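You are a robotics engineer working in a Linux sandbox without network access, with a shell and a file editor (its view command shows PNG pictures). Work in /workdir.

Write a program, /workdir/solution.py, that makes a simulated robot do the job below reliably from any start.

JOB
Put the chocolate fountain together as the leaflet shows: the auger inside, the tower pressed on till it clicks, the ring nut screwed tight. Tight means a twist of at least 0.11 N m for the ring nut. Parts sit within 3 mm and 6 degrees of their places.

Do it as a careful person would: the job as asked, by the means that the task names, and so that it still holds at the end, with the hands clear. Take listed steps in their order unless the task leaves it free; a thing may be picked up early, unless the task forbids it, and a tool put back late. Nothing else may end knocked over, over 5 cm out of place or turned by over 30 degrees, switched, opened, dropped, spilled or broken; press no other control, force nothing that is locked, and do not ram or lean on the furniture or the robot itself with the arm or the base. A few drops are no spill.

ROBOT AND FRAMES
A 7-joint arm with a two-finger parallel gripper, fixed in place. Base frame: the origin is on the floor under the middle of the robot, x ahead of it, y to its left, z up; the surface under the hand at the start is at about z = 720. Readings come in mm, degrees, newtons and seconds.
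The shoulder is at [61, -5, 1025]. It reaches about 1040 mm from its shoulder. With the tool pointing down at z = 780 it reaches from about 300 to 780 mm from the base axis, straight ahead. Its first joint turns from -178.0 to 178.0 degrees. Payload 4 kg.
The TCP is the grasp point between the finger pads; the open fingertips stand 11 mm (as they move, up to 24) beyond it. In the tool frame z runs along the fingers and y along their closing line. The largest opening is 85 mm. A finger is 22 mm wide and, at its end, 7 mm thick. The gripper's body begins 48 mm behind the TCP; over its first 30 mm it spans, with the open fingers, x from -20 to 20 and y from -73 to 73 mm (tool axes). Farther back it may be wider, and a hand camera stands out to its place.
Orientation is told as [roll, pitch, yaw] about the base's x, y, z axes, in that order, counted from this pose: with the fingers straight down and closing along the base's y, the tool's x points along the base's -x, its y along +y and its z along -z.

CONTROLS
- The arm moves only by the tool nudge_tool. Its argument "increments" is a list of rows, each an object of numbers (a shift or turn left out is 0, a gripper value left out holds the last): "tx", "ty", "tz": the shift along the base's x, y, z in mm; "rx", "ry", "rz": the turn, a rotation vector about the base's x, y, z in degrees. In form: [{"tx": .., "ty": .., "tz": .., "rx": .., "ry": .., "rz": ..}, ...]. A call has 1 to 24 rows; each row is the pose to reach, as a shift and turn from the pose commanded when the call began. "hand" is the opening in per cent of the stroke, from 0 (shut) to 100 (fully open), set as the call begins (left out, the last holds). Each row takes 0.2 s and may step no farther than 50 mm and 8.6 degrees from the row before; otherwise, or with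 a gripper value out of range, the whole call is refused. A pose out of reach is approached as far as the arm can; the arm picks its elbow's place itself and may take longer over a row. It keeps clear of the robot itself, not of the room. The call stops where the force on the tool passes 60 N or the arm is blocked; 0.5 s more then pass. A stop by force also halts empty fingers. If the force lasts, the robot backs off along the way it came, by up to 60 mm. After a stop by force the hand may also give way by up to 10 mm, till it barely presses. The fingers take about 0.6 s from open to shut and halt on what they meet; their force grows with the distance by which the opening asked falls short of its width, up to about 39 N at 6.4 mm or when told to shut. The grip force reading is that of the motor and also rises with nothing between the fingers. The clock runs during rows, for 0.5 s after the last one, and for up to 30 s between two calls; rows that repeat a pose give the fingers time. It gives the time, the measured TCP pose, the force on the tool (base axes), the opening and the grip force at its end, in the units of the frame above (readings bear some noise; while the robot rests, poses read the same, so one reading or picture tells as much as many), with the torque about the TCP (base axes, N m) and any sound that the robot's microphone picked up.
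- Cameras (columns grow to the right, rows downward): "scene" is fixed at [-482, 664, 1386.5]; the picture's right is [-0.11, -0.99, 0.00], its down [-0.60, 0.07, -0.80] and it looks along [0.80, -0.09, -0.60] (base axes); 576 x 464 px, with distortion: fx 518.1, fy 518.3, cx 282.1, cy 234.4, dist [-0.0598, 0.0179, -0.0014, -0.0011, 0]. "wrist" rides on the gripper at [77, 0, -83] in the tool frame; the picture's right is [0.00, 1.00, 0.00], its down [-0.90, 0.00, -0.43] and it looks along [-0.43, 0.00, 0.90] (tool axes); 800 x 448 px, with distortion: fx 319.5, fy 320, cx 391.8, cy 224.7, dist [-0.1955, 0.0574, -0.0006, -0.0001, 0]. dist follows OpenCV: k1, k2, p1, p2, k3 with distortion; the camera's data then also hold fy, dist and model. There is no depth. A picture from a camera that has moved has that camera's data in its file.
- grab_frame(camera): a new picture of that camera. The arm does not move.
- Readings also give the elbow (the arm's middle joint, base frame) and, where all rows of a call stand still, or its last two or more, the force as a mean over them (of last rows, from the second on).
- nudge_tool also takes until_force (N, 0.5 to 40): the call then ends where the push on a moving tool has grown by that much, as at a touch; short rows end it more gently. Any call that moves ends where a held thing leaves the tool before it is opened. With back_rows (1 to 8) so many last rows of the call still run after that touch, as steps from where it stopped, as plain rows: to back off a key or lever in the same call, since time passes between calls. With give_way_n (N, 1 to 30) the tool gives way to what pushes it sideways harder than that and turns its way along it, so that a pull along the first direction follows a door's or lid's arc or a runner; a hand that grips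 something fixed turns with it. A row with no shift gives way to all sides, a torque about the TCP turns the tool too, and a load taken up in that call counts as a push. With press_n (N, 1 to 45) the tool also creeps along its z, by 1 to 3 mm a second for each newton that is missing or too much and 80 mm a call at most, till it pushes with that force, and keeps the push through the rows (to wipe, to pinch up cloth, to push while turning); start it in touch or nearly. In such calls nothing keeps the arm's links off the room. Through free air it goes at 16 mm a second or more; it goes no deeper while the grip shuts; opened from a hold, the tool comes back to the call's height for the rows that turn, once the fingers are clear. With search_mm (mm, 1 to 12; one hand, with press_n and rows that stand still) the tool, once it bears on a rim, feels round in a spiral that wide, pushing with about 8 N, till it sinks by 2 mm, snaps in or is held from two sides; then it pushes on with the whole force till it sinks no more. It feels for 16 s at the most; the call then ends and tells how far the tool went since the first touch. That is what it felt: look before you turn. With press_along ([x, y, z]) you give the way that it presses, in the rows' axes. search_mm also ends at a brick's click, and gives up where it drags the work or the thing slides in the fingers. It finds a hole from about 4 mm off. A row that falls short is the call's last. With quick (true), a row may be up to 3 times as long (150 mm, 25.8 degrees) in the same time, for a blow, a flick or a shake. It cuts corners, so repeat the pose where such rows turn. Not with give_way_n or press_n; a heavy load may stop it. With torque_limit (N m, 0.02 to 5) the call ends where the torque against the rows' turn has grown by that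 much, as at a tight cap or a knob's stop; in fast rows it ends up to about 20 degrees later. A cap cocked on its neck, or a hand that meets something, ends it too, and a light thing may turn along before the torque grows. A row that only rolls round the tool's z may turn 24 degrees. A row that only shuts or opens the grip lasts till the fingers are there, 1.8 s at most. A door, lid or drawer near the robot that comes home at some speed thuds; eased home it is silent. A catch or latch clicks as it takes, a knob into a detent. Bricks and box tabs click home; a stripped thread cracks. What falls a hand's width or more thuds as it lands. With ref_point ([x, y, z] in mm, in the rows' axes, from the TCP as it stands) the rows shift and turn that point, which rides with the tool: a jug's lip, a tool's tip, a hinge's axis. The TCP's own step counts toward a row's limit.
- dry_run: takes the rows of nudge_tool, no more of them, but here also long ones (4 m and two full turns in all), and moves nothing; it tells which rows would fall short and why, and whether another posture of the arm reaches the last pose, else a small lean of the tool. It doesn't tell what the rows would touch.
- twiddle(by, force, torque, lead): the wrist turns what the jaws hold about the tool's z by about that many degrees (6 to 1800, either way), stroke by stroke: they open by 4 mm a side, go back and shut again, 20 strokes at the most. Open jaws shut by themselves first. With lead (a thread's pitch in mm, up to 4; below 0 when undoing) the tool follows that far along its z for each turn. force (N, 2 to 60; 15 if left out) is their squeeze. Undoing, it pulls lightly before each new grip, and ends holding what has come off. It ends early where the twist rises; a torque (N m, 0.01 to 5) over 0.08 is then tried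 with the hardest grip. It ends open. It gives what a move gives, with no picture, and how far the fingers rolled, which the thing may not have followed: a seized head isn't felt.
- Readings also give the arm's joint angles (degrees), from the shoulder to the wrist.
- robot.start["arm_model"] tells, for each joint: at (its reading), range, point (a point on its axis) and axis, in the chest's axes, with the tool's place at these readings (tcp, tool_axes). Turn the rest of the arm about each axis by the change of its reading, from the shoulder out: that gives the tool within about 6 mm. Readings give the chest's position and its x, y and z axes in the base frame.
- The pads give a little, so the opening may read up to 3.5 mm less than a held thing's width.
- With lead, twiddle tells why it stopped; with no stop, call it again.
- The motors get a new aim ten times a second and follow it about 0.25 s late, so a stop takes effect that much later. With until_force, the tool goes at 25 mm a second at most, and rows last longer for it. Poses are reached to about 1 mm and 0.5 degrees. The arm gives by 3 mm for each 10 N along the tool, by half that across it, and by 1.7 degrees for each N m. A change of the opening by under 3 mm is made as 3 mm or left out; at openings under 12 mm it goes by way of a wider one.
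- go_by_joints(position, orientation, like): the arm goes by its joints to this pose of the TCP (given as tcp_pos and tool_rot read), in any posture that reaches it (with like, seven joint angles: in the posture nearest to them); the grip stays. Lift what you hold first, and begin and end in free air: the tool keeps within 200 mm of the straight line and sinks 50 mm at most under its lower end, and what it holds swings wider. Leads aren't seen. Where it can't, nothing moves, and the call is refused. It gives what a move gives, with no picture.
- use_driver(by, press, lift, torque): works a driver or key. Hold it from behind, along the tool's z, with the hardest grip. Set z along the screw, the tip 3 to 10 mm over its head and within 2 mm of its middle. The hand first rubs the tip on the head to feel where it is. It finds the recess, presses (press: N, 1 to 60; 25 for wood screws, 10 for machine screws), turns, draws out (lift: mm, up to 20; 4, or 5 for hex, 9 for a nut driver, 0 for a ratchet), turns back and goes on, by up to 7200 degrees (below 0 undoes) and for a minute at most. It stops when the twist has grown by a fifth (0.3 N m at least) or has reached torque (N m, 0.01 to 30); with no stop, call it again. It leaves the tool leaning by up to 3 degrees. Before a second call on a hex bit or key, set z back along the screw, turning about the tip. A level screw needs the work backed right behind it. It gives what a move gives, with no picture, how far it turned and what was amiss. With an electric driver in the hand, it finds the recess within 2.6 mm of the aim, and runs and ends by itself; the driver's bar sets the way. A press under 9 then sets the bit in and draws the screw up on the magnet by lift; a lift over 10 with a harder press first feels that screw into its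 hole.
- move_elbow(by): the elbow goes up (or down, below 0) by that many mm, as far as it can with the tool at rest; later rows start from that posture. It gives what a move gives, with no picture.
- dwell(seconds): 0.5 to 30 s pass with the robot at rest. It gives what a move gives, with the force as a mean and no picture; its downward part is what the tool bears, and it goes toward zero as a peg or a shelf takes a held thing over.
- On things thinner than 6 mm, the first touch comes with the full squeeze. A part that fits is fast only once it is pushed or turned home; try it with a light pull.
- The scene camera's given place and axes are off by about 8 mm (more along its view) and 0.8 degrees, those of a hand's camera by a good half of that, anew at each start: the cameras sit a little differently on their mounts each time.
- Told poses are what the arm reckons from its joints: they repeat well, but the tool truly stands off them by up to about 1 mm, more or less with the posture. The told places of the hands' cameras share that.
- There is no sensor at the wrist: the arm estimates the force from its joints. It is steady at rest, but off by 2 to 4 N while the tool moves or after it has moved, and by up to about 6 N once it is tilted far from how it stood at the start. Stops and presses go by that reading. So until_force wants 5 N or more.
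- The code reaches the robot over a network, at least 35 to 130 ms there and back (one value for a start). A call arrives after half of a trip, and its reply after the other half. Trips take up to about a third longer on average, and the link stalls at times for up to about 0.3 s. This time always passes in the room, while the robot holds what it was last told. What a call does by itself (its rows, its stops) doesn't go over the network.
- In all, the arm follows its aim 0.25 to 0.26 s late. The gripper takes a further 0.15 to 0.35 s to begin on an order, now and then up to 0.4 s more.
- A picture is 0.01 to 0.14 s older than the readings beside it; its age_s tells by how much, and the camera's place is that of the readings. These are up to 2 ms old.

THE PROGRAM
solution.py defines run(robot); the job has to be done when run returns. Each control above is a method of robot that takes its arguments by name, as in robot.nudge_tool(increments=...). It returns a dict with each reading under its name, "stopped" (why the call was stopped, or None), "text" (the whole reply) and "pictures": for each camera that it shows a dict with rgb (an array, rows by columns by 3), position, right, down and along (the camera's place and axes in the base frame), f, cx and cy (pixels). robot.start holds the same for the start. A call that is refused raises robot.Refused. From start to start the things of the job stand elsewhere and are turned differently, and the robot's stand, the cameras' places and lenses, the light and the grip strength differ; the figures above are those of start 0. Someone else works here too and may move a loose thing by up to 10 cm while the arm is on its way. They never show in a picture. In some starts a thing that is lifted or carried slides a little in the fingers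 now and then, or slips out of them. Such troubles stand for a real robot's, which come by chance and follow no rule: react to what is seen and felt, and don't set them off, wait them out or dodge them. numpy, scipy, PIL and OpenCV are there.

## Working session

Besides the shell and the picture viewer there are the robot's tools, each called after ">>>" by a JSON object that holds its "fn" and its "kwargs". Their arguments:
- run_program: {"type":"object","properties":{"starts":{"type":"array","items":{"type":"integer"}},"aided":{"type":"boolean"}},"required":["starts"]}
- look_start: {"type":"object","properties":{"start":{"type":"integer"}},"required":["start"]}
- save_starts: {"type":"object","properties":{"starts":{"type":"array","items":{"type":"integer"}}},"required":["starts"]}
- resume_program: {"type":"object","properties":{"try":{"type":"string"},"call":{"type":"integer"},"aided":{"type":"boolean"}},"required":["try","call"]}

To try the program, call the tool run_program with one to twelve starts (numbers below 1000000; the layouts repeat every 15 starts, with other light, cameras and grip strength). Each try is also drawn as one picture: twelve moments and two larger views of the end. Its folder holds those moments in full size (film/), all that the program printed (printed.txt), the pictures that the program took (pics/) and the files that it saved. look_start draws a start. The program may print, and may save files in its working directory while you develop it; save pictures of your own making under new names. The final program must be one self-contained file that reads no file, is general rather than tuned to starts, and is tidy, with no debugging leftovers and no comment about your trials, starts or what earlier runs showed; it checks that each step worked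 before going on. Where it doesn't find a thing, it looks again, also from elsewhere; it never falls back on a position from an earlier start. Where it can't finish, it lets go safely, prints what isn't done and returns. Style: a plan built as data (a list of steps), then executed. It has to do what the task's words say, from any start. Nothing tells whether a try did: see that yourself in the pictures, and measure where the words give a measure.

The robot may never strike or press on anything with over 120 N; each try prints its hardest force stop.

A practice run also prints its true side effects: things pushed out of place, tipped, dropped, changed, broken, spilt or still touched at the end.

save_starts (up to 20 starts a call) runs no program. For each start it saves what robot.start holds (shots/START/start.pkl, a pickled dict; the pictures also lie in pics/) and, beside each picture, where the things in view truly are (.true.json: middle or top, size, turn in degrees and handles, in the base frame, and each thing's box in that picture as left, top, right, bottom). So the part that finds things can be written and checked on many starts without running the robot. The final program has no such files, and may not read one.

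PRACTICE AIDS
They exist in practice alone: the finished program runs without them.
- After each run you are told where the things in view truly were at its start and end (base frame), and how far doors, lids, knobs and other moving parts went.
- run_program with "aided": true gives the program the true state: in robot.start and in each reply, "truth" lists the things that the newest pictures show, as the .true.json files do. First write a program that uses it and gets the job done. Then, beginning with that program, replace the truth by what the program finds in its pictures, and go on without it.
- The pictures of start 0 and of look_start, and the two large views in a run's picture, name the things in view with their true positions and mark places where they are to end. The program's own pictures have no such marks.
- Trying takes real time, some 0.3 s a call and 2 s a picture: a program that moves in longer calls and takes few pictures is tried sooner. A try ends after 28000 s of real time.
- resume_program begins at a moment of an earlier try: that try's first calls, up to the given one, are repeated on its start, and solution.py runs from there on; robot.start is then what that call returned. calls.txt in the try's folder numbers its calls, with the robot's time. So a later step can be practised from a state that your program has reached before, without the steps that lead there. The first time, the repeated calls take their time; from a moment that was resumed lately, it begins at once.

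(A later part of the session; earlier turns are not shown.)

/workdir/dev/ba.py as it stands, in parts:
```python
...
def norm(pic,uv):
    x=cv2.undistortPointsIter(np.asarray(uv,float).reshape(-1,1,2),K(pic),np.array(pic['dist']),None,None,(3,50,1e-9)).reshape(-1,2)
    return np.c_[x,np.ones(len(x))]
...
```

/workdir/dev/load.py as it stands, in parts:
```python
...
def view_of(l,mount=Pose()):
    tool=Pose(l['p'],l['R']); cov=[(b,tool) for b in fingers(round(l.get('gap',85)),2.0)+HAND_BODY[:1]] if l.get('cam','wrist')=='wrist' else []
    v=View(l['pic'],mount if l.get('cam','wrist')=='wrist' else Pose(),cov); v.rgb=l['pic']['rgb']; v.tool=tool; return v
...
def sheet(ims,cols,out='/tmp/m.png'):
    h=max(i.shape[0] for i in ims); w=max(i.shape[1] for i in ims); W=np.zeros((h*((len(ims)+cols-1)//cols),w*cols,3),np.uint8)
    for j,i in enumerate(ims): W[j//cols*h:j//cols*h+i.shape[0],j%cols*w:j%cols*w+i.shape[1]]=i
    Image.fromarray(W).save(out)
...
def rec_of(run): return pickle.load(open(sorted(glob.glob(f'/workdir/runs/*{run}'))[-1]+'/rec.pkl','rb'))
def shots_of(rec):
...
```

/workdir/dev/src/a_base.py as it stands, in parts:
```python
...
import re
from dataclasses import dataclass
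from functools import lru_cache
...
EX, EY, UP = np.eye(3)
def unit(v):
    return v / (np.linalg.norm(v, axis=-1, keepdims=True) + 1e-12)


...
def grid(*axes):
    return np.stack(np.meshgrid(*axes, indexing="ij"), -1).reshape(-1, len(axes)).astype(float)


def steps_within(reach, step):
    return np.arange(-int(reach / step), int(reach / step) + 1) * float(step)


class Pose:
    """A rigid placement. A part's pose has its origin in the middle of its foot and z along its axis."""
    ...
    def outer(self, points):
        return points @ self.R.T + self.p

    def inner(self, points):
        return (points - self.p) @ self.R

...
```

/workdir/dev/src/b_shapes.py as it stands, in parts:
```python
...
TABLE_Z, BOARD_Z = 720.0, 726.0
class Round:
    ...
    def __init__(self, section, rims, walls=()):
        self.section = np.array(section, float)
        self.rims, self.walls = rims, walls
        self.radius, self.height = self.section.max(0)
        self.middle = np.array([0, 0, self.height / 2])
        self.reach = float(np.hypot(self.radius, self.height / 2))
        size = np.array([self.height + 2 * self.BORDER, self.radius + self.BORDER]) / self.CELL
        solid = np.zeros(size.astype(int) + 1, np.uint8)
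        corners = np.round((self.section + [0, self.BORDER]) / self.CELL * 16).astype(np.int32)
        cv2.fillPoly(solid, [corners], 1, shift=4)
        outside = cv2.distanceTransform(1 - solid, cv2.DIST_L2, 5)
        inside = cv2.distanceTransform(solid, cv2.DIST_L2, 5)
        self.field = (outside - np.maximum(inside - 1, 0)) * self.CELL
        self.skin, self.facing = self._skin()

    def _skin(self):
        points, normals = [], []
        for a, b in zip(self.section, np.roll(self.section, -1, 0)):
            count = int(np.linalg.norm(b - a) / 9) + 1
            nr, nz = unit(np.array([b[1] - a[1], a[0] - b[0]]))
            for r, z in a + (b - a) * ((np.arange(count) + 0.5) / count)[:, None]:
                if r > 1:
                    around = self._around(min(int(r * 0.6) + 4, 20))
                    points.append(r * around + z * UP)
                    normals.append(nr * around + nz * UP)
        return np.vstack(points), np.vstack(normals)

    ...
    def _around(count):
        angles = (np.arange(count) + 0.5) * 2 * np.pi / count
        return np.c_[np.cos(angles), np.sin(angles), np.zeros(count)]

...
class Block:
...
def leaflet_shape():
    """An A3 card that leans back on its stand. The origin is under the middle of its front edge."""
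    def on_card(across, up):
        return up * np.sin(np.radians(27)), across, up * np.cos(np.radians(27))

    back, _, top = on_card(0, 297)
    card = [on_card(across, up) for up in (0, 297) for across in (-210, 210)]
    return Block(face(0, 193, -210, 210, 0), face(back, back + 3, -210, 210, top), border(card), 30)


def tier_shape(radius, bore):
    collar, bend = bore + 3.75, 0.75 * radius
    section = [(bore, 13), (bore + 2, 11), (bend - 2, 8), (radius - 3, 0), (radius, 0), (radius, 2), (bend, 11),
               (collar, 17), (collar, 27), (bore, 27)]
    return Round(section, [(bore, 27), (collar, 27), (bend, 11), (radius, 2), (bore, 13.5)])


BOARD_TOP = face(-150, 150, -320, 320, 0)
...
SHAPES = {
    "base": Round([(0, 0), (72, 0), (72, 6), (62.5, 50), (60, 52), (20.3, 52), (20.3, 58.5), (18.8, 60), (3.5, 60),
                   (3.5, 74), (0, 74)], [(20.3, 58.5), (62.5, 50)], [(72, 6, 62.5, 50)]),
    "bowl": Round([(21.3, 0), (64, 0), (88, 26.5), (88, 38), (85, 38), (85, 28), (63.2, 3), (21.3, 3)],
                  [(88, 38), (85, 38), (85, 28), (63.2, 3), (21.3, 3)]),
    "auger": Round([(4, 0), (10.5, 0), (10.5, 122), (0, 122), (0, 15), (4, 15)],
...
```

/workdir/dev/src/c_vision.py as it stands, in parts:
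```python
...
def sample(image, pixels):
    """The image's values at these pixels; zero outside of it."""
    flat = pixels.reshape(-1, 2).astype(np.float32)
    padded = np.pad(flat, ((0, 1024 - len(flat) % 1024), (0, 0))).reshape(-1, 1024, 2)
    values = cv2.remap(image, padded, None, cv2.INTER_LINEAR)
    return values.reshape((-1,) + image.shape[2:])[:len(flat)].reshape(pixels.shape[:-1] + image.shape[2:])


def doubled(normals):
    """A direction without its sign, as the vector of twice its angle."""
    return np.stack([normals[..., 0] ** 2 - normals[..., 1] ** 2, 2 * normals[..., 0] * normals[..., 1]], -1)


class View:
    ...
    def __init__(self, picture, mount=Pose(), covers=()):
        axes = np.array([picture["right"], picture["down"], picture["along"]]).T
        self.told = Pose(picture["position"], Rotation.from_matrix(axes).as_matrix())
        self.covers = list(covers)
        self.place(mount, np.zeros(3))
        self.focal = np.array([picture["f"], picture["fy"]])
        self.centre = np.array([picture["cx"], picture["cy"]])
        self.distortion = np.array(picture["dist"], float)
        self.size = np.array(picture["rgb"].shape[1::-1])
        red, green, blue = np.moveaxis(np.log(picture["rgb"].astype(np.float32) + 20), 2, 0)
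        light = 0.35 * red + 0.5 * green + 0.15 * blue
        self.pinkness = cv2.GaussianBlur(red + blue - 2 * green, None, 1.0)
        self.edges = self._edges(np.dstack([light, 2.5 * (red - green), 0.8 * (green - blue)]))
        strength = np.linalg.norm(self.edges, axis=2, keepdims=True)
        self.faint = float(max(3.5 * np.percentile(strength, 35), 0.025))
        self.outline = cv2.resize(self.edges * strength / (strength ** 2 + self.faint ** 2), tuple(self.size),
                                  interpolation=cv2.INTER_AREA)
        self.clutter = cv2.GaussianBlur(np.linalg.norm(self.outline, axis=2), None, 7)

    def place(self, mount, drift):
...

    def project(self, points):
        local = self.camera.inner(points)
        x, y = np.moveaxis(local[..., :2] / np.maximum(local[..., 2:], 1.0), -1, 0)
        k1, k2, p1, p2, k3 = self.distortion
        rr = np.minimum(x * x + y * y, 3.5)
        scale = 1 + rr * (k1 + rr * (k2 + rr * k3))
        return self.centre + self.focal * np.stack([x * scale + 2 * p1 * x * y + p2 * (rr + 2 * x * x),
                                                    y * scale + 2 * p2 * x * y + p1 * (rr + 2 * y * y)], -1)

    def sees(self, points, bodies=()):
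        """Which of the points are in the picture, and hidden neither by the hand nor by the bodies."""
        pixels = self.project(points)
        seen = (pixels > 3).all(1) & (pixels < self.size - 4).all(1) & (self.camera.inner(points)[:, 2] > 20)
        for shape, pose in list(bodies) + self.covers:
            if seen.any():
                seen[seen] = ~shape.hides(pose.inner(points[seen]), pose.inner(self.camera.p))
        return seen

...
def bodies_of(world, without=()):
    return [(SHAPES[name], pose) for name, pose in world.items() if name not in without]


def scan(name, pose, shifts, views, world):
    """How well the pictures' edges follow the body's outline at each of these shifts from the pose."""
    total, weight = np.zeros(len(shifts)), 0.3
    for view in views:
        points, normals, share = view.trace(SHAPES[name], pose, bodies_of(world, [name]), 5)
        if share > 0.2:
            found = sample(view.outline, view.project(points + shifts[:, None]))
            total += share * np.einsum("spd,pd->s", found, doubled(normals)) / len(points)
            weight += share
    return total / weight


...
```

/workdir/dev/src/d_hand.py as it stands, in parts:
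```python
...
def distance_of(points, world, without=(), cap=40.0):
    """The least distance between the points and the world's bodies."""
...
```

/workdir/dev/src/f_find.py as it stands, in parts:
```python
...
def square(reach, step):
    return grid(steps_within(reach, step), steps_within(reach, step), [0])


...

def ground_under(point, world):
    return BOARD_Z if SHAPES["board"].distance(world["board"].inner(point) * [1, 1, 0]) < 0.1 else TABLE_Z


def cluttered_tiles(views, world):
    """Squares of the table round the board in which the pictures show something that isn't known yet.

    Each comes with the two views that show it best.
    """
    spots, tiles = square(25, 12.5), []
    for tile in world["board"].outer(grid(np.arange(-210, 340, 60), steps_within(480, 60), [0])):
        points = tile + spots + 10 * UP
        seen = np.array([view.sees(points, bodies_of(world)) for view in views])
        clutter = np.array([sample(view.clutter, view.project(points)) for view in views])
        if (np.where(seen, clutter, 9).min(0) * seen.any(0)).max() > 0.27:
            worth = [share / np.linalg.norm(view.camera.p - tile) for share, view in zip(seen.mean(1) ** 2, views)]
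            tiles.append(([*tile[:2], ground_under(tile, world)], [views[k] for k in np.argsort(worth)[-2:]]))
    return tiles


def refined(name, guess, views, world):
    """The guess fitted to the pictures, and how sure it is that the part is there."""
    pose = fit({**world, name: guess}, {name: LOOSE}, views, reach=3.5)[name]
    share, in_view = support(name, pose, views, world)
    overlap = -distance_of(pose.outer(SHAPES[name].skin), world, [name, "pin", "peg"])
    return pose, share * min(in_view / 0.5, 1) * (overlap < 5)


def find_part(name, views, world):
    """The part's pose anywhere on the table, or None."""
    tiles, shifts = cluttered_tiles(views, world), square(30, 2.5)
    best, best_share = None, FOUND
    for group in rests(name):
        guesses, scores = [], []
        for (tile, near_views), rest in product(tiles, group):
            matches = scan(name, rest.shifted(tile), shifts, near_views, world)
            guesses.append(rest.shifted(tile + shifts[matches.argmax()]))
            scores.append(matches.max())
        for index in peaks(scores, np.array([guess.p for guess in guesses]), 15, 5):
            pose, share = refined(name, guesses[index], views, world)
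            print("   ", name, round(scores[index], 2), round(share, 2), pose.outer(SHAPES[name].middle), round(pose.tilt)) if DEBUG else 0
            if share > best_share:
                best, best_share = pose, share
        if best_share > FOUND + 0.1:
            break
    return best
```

View /tmp/m.png

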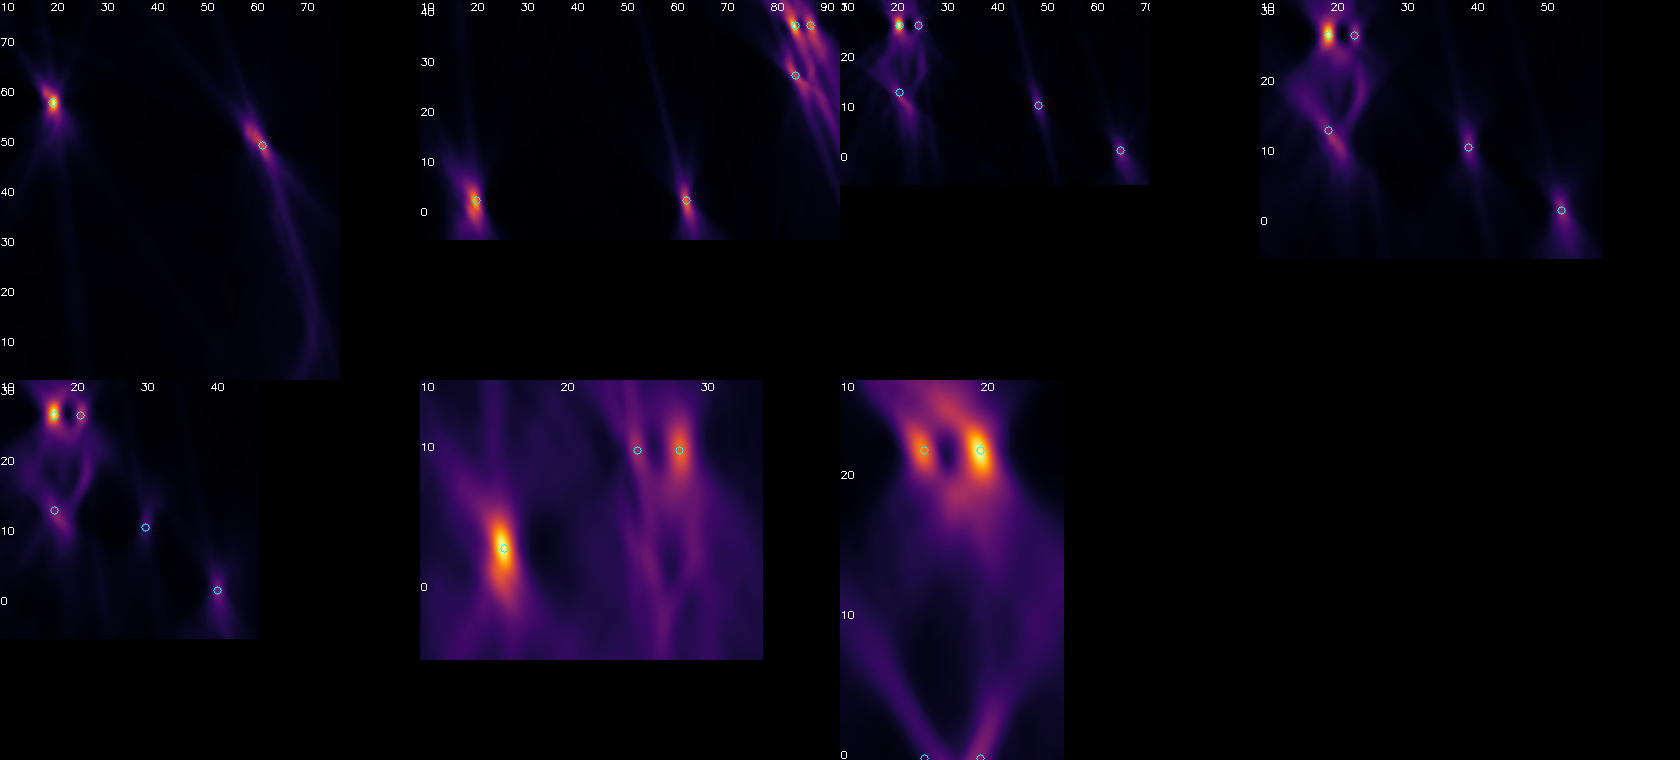

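```bash
cd /workdir; python3 - <<'E'
p='dev/src/c_vision.py'; s=open(p).read()
s=s.replace('''        self.clutter = cv2.GaussianBlur(np.linalg.norm(self.outline, axis=2), None, 7)
''','')
i=s.index('    def project(self'); j=s.index('    def sees(self')
s=s[:i]+'''    def project(self, points, shifts=None):
        """The pixels of these points; with shifts, one set of them for each shift."""
        local = np.moveaxis(self.camera.inner(points), -1, 0)
        if shifts is not None:
            local = np.float32(local)[:, None] + np.float32(shifts @ self.camera.R).T[..., None]
        x, y = local[:2] / np.maximum(local[2], 1.0)
        k1, k2, p1, p2, k3 = self.distortion
        rr = np.minimum(x * x + y * y, 3.5)
        scale = 1 + rr * (k1 + rr * (k2 + rr * k3)) + 2 * (p1 * y + p2 * x)
        return np.stack([self.centre[0] + self.focal[0] * (x * scale + p2 * rr),
                         self.centre[1] + self.focal[1] * (y * scale + p1 * rr)], -1)

    def wiped(self, bodies):
        """A copy of the view whose outline is blank where the hand and these bodies are."""
        blank = np.zeros(self.outline.shape[:2], np.uint8)
        for shape, pose in bodies + self.covers:
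            points = pose.outer(shape.skin)
            points = points[self.camera.inner(points)[:, 2] > 10]
            if len(points):
                cv2.fillConvexPoly(blank, cv2.convexHull(self.project(points).round().astype(np.int32)), 1)
        view = copy(self)
        view.covers, view.outline = [], self.outline * (cv2.dilate(blank, np.ones((7, 7))) == 0)[..., None]
        return view

'''+s[j:]
s=s.replace('''        self.focal = np.array([picture["f"], picture["fy"]])
        self.centre = np.array([picture["cx"], picture["cy"]])
        self.distortion = np.array(picture["dist"], float)
''','''        self.focal, self.centre = (float(picture["f"]), float(picture["fy"])), (float(picture["cx"]), float(picture["cy"]))
        self.distortion = [float(value) for value in picture["dist"]]
''')
s=s.replace('''            found = sample(view.outline, view.project(points + shifts[:, None]))
            total += share * np.einsum("spd,pd->s", found, doubled(normals)) / len(points)''','''            found = sample(view.outline, view.project(points, shifts)).reshape(len(shifts), -1)
            total += share * found @ np.float32(doubled(normals)).ravel() / len(points)''')
open(p,'w').write(s)
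p='dev/src/a_base.py'; s=open(p).read(); s=s.replace('from dataclasses','from copy import copy\nfrom dataclasses'); open(p,'w').write(s)
p='dev/src/b_shapes.py'; s=open(p).read()
s=s.replace('[(88, 38), (85, 38), (85, 28), (63.2, 3), (21.3, 3)]),','[(88, 38), (84.8, 38), (84.8, 28.2), (63.2, 3), (21, 3)]),').replace('[(20.3, 58.5), (62.5, 50)]','[(20.5, 58.5), (62.5, 50)]')
s=s.replace('(bore, 13.5)])','(bore + 0.2, 13)])')
s=s.replace('''            for r, z in a + (b - a) * ((np.arange(count) + 0.5) / count)[:, None]:
                if r > 1:
                    around = self._around(min(int(r * 0.6) + 4, 20))
                    points.append(r * around + z * UP)
                    normals.append(nr * around + nz * UP)
        return np.vstack(points), np.vstack(normals)''','''            for r, z in a + (b - a) * (np.arange(count) / count)[:, None]:
                points.append(r * self._around(int(r * 0.3) + 10) + z * UP)
        return np.vstack(points)''').replace('''            nr, nz = unit(np.array([b[1] - a[1], a[0] - b[0]]))
''','').replace('points, normals = [], []\n        for a, b in zip(self.section','points = []\n        for a, b in zip(self.section').replace('self.skin, self.facing = self._skin()','self.skin = self._skin()')
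open(p,'w').write(s)
p='dev/src/f_find.py'; s=open(p).read()
i=s.index('def cluttered_tiles'); j=s.index('def refined')
s=s[:i]+'''def cluttered_tiles(views, world):
    """Squares of the table round the board, those first in which the pictures show most that isn't known yet.

    Each comes with the three views that show it best, wiped of what is known.
    """
    tiles = world["board"].outer(grid(np.arange(-170, 340, 60), steps_within(480, 60), [0]))
    points = (tiles[:, None] + square(24, 12) + 10 * UP).reshape(-1, 3)
    wiped = [view.wiped(bodies_of(world, ["board", "pin"])) for view in views]
    seen = np.array([view.sees(points, bodies_of(world)) for view in views]).reshape(len(views), len(tiles), -1)
    clutter = [sample(cv2.GaussianBlur(np.linalg.norm(view.outline, axis=2), None, 5), view.project(points))
               for view in wiped]
    clutter = (np.reshape(clutter, seen.shape) * seen).sum(0) / (seen.sum(0) + 0.5)
    worth = seen.mean(2) ** 2 / [np.linalg.norm(view.camera.p - tiles, axis=1) for view in views]
    return [(np.r_[tiles[i, :2], ground_under(tiles[i], world)], [wiped[k] for k in np.argsort(worth[:, i])[-3:]])
            for i in np.argsort(-np.sort(clutter)[:, -4:].mean(1))]


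'''+s[j:]
s=s.replace('''    overlap = -distance_of(pose.outer(SHAPES[name].skin), world, [name, "pin", "peg"])
    return pose, share * min(in_view / 0.5, 1) * (overlap < 5)''','''    return pose, share * min(in_view / 0.5, 1)''')
s=s.replace('product(tiles, group):','product(tiles[:max(700 // len(group), 10)][:70], group):').replace('near_views, world)','near_views, {})')
s=s.replace('''            pose, share = refined(name, guesses[index], views, world)
''','''            if scores[index] < 0.6 * max(scores):
                break
            pose, share = refined(name, guesses[index], views, world)
''')
open(p,'w').write(s)
E
cat > /tmp/a.py <<'E'
exec(open('/workdir/dev/load.py').read())
from scipy.optimize import least_squares
run='start15'; S=shots_of(rec_of(run)); W,m,D=pickle.load(open(f'/tmp/w_{run}.pkl','rb')); w={k:Pose(*v) for k,v in W.items()}
V=[view_of(s,Pose(*m)) for s in S]; print(S[-1]['truth']['leaflet'])
ims=[]
for v in (V[1],V[4],V[6]):
    a=np.arange(230,-230,-1.); u=np.arange(330,-20,-1.); P=np.stack(np.broadcast_arrays(u[:,None]*np.sin(np.radians(27)),a[None],u[:,None]*np.cos(np.radians(27))),-1)
    im=sample(v.rgb,v.project(w['leaflet'].outer(P))).copy(); cv2.rectangle(im,(20,33),(440,330),(0,0,255),1); ims.append(im)
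sheet(ims,3)
E
python3 /tmp/a.py; python3 dev/t_find.py start15 -v
```

```text
{'name': 'chocolate fountain leaflet', 'centre': [437.0, 834.0, 853.0], 'size': [420.0, 193.0, 265.0], 'yaw': -44.0, 'tilt': 0, 'foot_top_z': [720.0, 985.0]}
    bowl 0.36 0.81 [177.89 778.09 745.56] 0
    large tier 0.71 0.82 [422.18 392.71 740.37] 0
    medium tier 0.72 0.76 [146.14 626.02 740.  ] 0
    small tier 0.69 0.79 [265.84 455.66 740.45] 0
    crown 0.34 0.38 [  9.14 693.08 728.67] 5
    crown 0.31 0.29 [ -3.17 679.98 725.36] 1
    crown 0.31 0.27 [ 106.29 1092.29  724.55] 5
    crown 0.27 0.3 [328.75 325.73 724.1 ] 8
    crown 0.22 0.18 [  53.83 1051.38  724.8 ] 4
    crown 0.43 0.26 [-18.01 688.35 725.92] 175
    crown 0.39 0.46 [  99.79 1109.09  724.6 ] 176
    crown 0.3 0.25 [ -0.6  704.38 729.36] 171
    crown 0.28 0.3 [329.77 315.01 728.26] 176
    crown 0.28 0.3 [  45.85 1063.41  725.24] 176
    ring nut 0.48 0.73 [331.81 327.17 734.96] 9
    ring nut 0.29 0.32 [ 12.14 690.93 736.8 ] 12
    auger 0.32 0.65 [460.79 558.92 787.87] 0
    auger 0.28 0.22 [555.12 434.4  786.62] 2
    auger 0.25 0.13 [485.49 464.06 787.74] 2
    auger 0.25 0.27 [445.47 542.29 787.32] 1
    auger 0.24 0.25 [  71.59 1058.51  781.56] 4
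    tower 0.38 0.58 [545.31 439.13 748.75] 94
    tower 0.24 0.26 [ 108.3  1101.55  793.7 ] 3
    tower 0.2 0.27 [  37.7  1058.47  793.13] 7
    tower 0.19 0.23 [  39.11 1060.14  792.91] 179
    tower 0.19 0.19 [ 123.26 1088.82  793.42] 179
    tower 0.15 0.15 [528.79 472.49 800.38] 2
start15 t 3 19 tiles 153 mount [ 2.44  1.57 -4.81] [ 0.4  -0.13 -0.29] [ 2.43  1.26 -4.87] [ 0.35 -0.13 -0.29] drift 0.25
    bas 0.83 1.0,0.2,0.0 0 | lea 0.55 2.5,3.2,0.0 0 | bow 0.82 0.9,0.1,0.6 0 | lar 0.82 1.2,0.7,1.4 0 | med 0.77 1.2,-0.0,1.1 0 | sma 0.80 0.8,0.6,1.4 0 | crown MISSING | rin 0.74 0.7,-0.8,1.1 -2 | aug 0.65 0.8,-0.1,0.9 0 | tow 0.59 1.3,0.2,0.9 0
```

View /tmp/m.png

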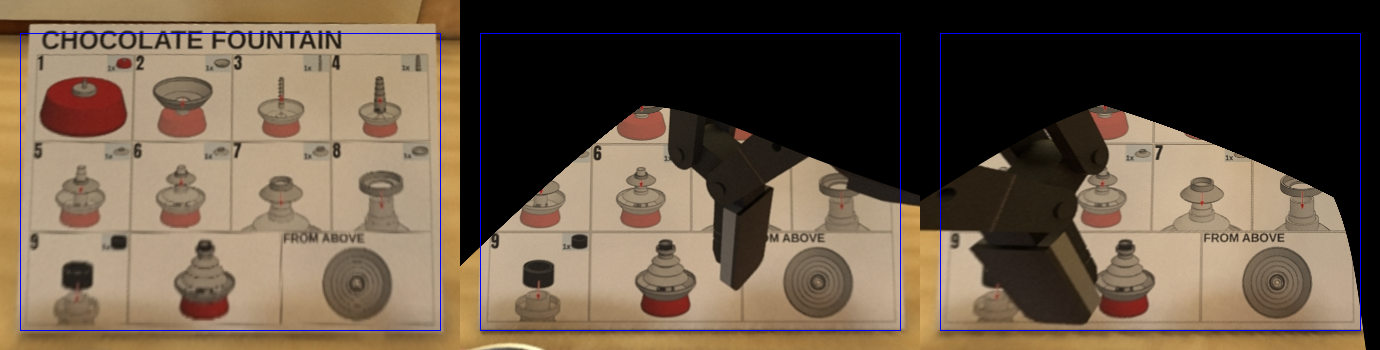

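```bash
cd /workdir; python3 - <<'E'
p='dev/src/b_shapes.py'; s=open(p).read()
s=s.replace('np.radians(27)','np.radians(30)').replace('on_card(0, 297)','on_card(0, 305)').replace('(0, 297)','(0, 305)').replace('An A3 card','A card')
open(p,'w').write(s)
p='dev/src/c_vision.py'; s=open(p).read()
s=s.replace('''        view = copy(self)
        view.covers, view.outline = [], self.outline * (cv2.dilate(blank, np.ones((7, 7))) == 0)[..., None]
''','''        view, kept = copy(self), cv2.dilate(blank, np.ones((7, 7))) == 0
        view.covers, view.outline = [], cv2.GaussianBlur(self.outline * kept[..., None], None, 0.9)
''').replace('A copy of the view whose outline is blank where','A copy of the view for a rough search: its outline is softer, and blank where')
open(p,'w').write(s)
p='dev/src/f_find.py'; s=open(p).read()
i=s.index('def ground_under'); j=s.index('def cluttered_tiles')
s=s[:i]+'''def grounded(places, world, ramp=20.0):
    """The places put down on the board or the table. Near the board's edge a part rests on both."""
    outside = (np.abs(world["board"].inner(places)[..., :2]) - BOARD_TOP[-1][:2]).max(-1)
    return places * [1, 1, 0] + np.interp(outside, [0, ramp], [BOARD_Z, TABLE_Z])[..., None] * UP


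'''+s[j:]
s=s.replace('[(np.r_[tiles[i, :2], ground_under(tiles[i], world)], [wiped','[(tiles[i], [wiped')
s=s.replace('tiles, shifts = cluttered_tiles(views, world), square(30, 2.5)','tiles, spots = cluttered_tiles(views, world), square(30, 2.5) @ world["board"].R.T')
s=s.replace('[:70], group):\n','''], group):
            shifts = grounded(tile + spots, world) - tile
'''.replace('], group',', group',1))
open(p,'w').write(s)
E
grep -n "product(tiles" -A3 dev/src/f_find.py; export OMP_NUM_THREADS=1 OPENBLAS_NUM_THREADS=1; (python3 dev/t_find.py start{15,16,17,18,19,20,21} > /tmp/o1 & python3 dev/t_find.py start{22,23,24,25,26,27,28,29} > /tmp/o2; wait); cat /tmp/o1 /tmp/o2
```

```text
128:        for (tile, near_views), rest in product(tiles[:max(700 // len(group), 10)], group):
129-            shifts = grounded(tile + spots, world) - tile
130-            matches = scan(name, rest.shifted(tile), shifts, near_views, {})
131-            guesses.append(rest.shifted(tile + shifts[matches.argmax()]))
start15 t 3 23 tiles 153 mount [ 2.44  1.57 -4.81] [ 0.4  -0.13 -0.29] [ 2.43  1.26 -4.87] [ 0.35 -0.13 -0.29] drift 0.25
    bas 0.83 1.0,0.2,0.0 0 | lea 0.66 -0.8,6.2,0.0 0 | bow 0.82 0.9,0.1,0.6 0 | lar 0.82 1.2,0.7,1.4 0 | med 0.77 1.2,-0.0,1.1 0 | sma 0.80 0.8,0.6,1.4 0 | cro 0.66 1.5,0.1,0.6 0 | rin 0.74 0.7,-0.8,1.1 -2 | aug 0.65 0.8,-0.0,0.9 0 | tow 0.58 1.3,0.2,0.9 0
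start16 t 3 23 tiles 153 mount [-2.8   3.22  3.25] [-0.38  0.11 -0.16] [-2.78  2.75  3.18] [-0.46  0.1  -0.16] drift 0.29
    bas 0.84 0.2,-0.2,-0.0 0 | lea 0.62 -1.2,-2.7,-0.0 0 | bow 0.81 0.5,-0.2,0.5 0 | lar 0.78 -0.5,0.2,1.8 0 | med 0.75 0.3,0.1,1.2 0 | sma 0.76 0.0,0.2,1.7 0 | cro 0.65 0.8,0.1,0.8 0 | rin 0.80 0.4,-0.4,0.6 0 | aug 0.63 -0.3,-0.3,-0.2 0 | tower MISSING
start17 t 3 24 tiles 153 mount [ 1.98 -4.53 -2.77] [-0.5   0.01  0.01] [ 2.   -4.69 -2.82] [-0.52  0.02 -0.  ] drift 0.19
    bas 0.83 1.1,-1.1,0.0 0 | lea 0.54 0.4,-0.3,0.0 0 | bow 0.82 1.2,-1.0,0.8 0 | lar 0.76 0.6,-1.9,0.7 0 | med 0.78 1.1,-1.0,0.9 0 | sma 0.79 1.1,-1.1,1.0 0 | cro 0.66 0.7,-0.8,0.6 0 | rin 0.87 0.8,-1.7,0.8 0 | aug 0.62 1.2,-1.1,0.5 0 | tower MISSING
start18 t 3 22 tiles 153 mount [-1.07  2.39 11.42] [-0.09 -0.3   0.53] [-0.95  2.17 11.38] [-0.13 -0.32  0.52] drift 0.11
    bas 0.83 -0.6,-0.2,-0.0 0 | lea 0.57 -2.3,0.1,0.0 0 | bow 0.79 -0.6,-0.1,1.0 0 | lar 0.78 -1.2,-0.4,0.8 0 | med 0.74 -1.5,-0.1,1.1 0 | sma 0.76 -1.4,-0.7,1.2 0 | cro 0.64 -0.7,0.2,1.0 0 | rin 0.78 -1.2,-0.8,0.9 2 | aug 0.63 -1.0,-0.3,0.1 0 | tower MISSING
start19 t 3 23 tiles 153 mount [-0.25  1.76 10.75] [ 0.26 -0.19  0.45] [-0.11  1.44 10.75] [ 0.2  -0.21  0.45] drift 0.35
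    bas 0.86 0.7,0.6,0.0 0 | lea 0.52 -0.4,2.0,0.0 0 | bow 0.86 0.8,0.7,0.8 0 | lar 0.79 -0.0,0.6,-0.1 -0 | med 0.80 0.7,0.8,1.1 0 | sma 0.83 0.6,0.7,1.1 0 | cro 0.70 0.7,1.4,0.2 0 | rin 0.86 0.4,0.1,0.2 0 | aug 0.64 0.2,1.0,0.1 0 | tower MISSING
start20 t 3 23 tiles 153 mount [5.36 5.26 5.22] [0.32 0.17 0.04] [5.64 4.85 5.16] [0.26 0.13 0.05] drift 0.25
    bas 0.81 0.7,0.9,-0.0 0 | lea 0.63 -0.1,-0.7,0.0 -0 | bow 0.83 0.7,1.0,0.9 0 | lar 0.78 0.7,0.7,0.7 0 | med 0.78 0.6,0.9,1.1 0 | sma 0.78 0.8,0.8,1.0 0 | cro 0.72 0.7,0.5,1.3 0 | rin 0.77 0.4,0.2,0.8 1 | aug 0.64 0.7,1.2,-0.1 0 | tow 0.59 0.4,0.8,0.4 0
start21 t 3 28 tiles 153 mount [-2.3   4.62 -3.46] [ 0.42 -0.01  0.05] [-2.06  4.11 -3.53] [ 0.35 -0.04  0.06] drift 0.35
    bas 0.78 -1.3,-0.5,-0.0 0 | lea 0.58 1.9,-1.2,0.0 0 | bow 0.73 -1.4,-0.6,1.1 0 | lar 0.73 -1.5,-0.7,0.6 0 | med 0.66 -1.2,-0.5,1.1 0 | sma 0.69 -1.0,-0.7,0.8 0 | cro 0.61 -0.6,-0.9,2.0 2 | rin 0.55 -512.7,660.3,4.7 70 | aug 0.68 -1.8,-0.5,0.3 0 | tower MISSING
start22 t 3 22 tiles 153 mount [7.13 3.02 9.24] [ 0.52 -0.12 -0.11] [6.98 2.68 9.19] [ 0.46 -0.08 -0.09] drift 0.27
    bas 0.82 -0.7,-0.7,-0.0 0 | lea 0.63 5.5,-1.1,0.0 0 | bow 0.82 -0.4,-0.5,0.5 0 | lar 0.78 -1.3,-0.3,1.5 0 | med 0.80 -0.5,-0.4,1.1 0 | sma 0.78 -0.8,-0.6,1.4 0 | cro 0.59 -0.7,0.2,0.2 0 | rin 0.82 -0.6,-0.4,0.5 1 | aug 0.60 -0.9,-0.3,0.5 0 | tow 0.61 -0.9,-0.8,1.1 0
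start23 t 3 26 tiles 153 mount [-5.79 -0.81  3.52] [-0.02 -0.3   0.44] [-5.75 -1.18  3.47] [-0.08 -0.3   0.45] drift 0.22
    bas 0.84 -0.6,1.3,-0.0 0 | lea 0.72 -1.3,0.1,0.0 -0 | bow 0.88 -0.4,1.3,0.7 0 | lar 0.79 -0.9,0.9,1.0 0 | med 0.86 -0.5,1.4,1.1 0 | sma 0.85 -0.6,1.3,1.2 0 | cro 0.66 0.1,1.6,1.3 -0 | rin 0.84 -0.5,1.0,0.3 -0 | aug 0.60 -0.2,0.9,-0.7 0 | tower MISSING
start24 t 3 23 tiles 153 mount [ 2.12  3.06 -8.91] [-0.13 -0.09  0.43] [ 2.17  2.69 -8.95] [-0.2  -0.09  0.42] drift 0.28
    bas 0.85 -0.1,0.8,0.0 0 | lea 0.53 0.1,2.1,0.0 1 | bow 0.85 -0.3,0.7,0.7 0 | lar 0.83 0.1,0.6,1.1 0 | med 0.82 -0.1,0.6,1.1 0 | sma 0.84 0.8,0.1,1.2 0 | cro 0.73 -0.2,-0.2,0.8 0 | rin 0.87 0.2,-0.1,0.4 0 | aug 0.69 0.8,1.0,0.0 0 | tow 0.56 0.8,0.6,0.7 0
start25 t 3 24 tiles 153 mount [ 0.31 -1.24 -7.52] [0.32 0.53 0.32] [ 0.31 -1.33 -7.54] [0.3  0.54 0.33] drift 0.3
    bas 0.85 0.8,-1.2,0.0 0 | lea 0.71 5.5,-4.7,0.0 0 | bow 0.90 0.7,-1.0,0.8 0 | lar 0.85 0.6,-1.5,0.7 0 | med 0.87 0.7,-1.1,0.9 0 | sma 0.87 0.8,-1.3,0.9 0 | cro 0.77 0.5,-1.0,0.4 0 | rin 0.90 1.3,-1.0,1.4 -1 | aug 0.67 1.2,-1.3,-0.1 0 | tower MISSING
start26 t 3 24 tiles 153 mount [ 0.29  6.07 -8.62] [-0.31 -0.11 -0.26] [ 0.43  5.85 -8.7 ] [-0.35 -0.13 -0.27] drift 0.42
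    bas 0.81 0.2,0.6,-0.0 0 | lea 0.64 4.0,1.7,0.0 0 | bow 0.81 -0.1,0.5,1.0 0 | lar 0.82 0.6,0.7,0.7 0 | med 0.79 0.2,0.4,1.1 0 | sma 0.81 0.2,0.9,1.1 0 | cro 0.69 -0.0,0.4,1.5 0 | rin 0.81 -0.1,1.1,0.4 0 | aug 0.70 -0.0,1.9,0.2 0 | tow 0.55 -0.1,1.4,0.5 0
start27 t 3 19 tiles 153 mount [ 4.13 -2.76 -1.08] [ 0.26 -0.14  0.32] [ 4.1  -2.94 -1.11] [ 0.23 -0.13  0.31] drift 0.29
    bas 0.85 0.9,0.4,0.0 0 | lea 0.64 0.3,-0.7,0.0 -0 | bow 0.89 1.0,0.5,0.7 0 | lar 0.87 1.0,0.1,1.3 0 | med 0.87 0.9,0.5,1.0 0 | sma 0.85 0.9,0.3,1.1 0 | cro 0.77 0.9,0.5,0.5 0 | rin 0.89 1.2,0.4,0.5 0 | aug 0.69 1.1,0.2,-0.3 0 | tow 0.61 1.2,1.0,1.7 -1
start28 t 3 20 tiles 153 mount [-0.86 -2.53  2.99] [-0.35 -0.15  0.34] [-0.9  -2.96  2.93] [-0.42 -0.13  0.36] drift 0.36
    bas 0.81 -0.2,0.3,-0.0 0 | lea 0.58 -0.9,1.4,0.0 0 | bow 0.84 0.1,0.5,0.5 0 | lar 0.81 -0.1,0.4,1.3 0 | med 0.82 -0.0,0.5,0.8 0 | sma 0.81 -0.7,0.8,0.9 0 | cro 0.69 0.2,1.3,0.1 0 | rin 0.82 -0.5,-0.1,0.7 0 | aug 0.65 -0.3,0.5,0.3 0 | tow 0.62 0.0,0.3,1.0 0
start29 t 3 27 tiles 153 mount [ 2.4   6.18 -2.38] [ 0.22 -0.17  0.02] [ 2.27  5.97 -2.56] [ 0.2  -0.13  0.05] drift 0.33
    bas 0.80 -0.8,-1.1,-0.0 0 | lea 0.40 -1.1,-1.4,0.0 -2 | bow 0.77 -0.7,-1.3,0.4 0 | lar 0.67 -1.2,-0.9,2.0 -0 | med 0.66 -0.7,-1.2,1.2 0 | sma 0.65 -0.8,-1.1,1.2 0 | cro 0.54 -0.5,-0.8,0.1 -0 | rin 0.67 -1.1,-1.6,0.9 1 | aug 0.54 -1.0,-1.1,0.7 0 | tower MISSING
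```

```bash
cd /workdir; export OMP_NUM_THREADS=1 OPENBLAS_NUM_THREADS=1; (python3 dev/t_find.py start{16,17,19} -v > /tmp/o1 & python3 dev/t_find.py start{29,21} -v -i > /tmp/o2; wait); cat /tmp/o1 /tmp/o2 | grep -E "^ +(tower.* (8|9).$|ring)|^start" | cut -c1-70 | head -70
```

```text
    ring nut 0.53 0.8 [738.42 178.62 735.81] 13
    tower 0.2 0.25 [ 377.27 -171.03  739.07] 95
    tower 0.18 0.18 [775.15 715.76 742.05] 94
    tower 0.18 0.22 [ 377.23 -175.99  738.42] 94
    tower 0.18 0.26 [ 376.65 -214.22  738.2 ] 91
    tower 0.18 0.31 [825.36 728.46 741.15] 99
start16 t 3 22 tiles 153 mount [-2.8   3.22  3.25] [-0.38  0.11 -0.16]
    ring nut 0.64 0.87 [ 688.78 -245.65  731.81] 0
    tower 0.19 0.27 [ 329.01 -360.07  738.27] 96
    tower 0.17 0.22 [ 330.27 -274.36  739.81] 95
    tower 0.17 0.19 [750.11 592.65 741.38] 96
    tower 0.17 0.23 [ 329.06 -335.59  737.96] 95
    tower 0.17 0.19 [725.53 622.12 741.74] 95
start17 t 3 24 tiles 153 mount [ 1.98 -4.53 -2.77] [-0.5   0.01  0.01]
    ring nut 0.6 0.81 [ 735.53 -125.9   737.26] 0
    tower 0.23 0.29 [ 429.89 -307.06  739.33] 97
    tower 0.21 0.27 [ 431.16 -341.02  740.75] 96
    tower 0.21 0.29 [ 430.51 -328.47  739.6 ] 93
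    tower 0.21 0.27 [ 427.32 -314.87  736.95] 92
    tower 0.2 0.22 [850.52 645.68 741.79] 96
start19 t 3 25 tiles 153 mount [-0.25  1.76 10.75] [ 0.26 -0.19  0.45]
    ring nut 0.45 0.65 [694.87 100.58 734.78] 11
    tower 0.16 0.47 [751.38 -33.71 743.23] 94
    tower 0.15 0.22 [ 327.02 -257.92  739.23] 95
    tower 0.15 0.2 [ 328.02 -255.28  740.61] 94
    tower 0.14 0.23 [ 327.64 -238.33  740.53] 95
    tower 0.13 0.14 [722.46 711.11 741.18] 94
start29 t 3 26 tiles 153 mount [ 2.4   6.18 -2.38] [ 0.22 -0.17  0.02]
    ring nut 0.59 0.54 [621.15 329.35 735.29] 11
    ring nut 0.34 0.31 [613.56 334.94 743.26] 91
    ring nut 0.34 0.31 [613.56 334.94 743.27] 90
    ring nut 0.33 0.57 [110.12 992.24 740.04] 82
    ring nut 0.33 0.57 [110.12 992.23 740.03] 98
    ring nut 0.29 0.46 [ 130.45 1001.59  740.07] 82
    tower 0.2 0.13 [671.09 289.11 740.44] 92
    tower 0.18 0.13 [ 74.96 946.7  741.75] 97
    tower 0.18 0.17 [ 97.8  939.   741.28] 95
    tower 0.16 0.21 [ 55.96 947.85 741.33] 92
    tower 0.16 0.14 [685.48 269.05 741.18] 95
start21 t 3 28 tiles 153 mount [-2.3   4.62 -3.46] [ 0.42 -0.01  0.05]
```

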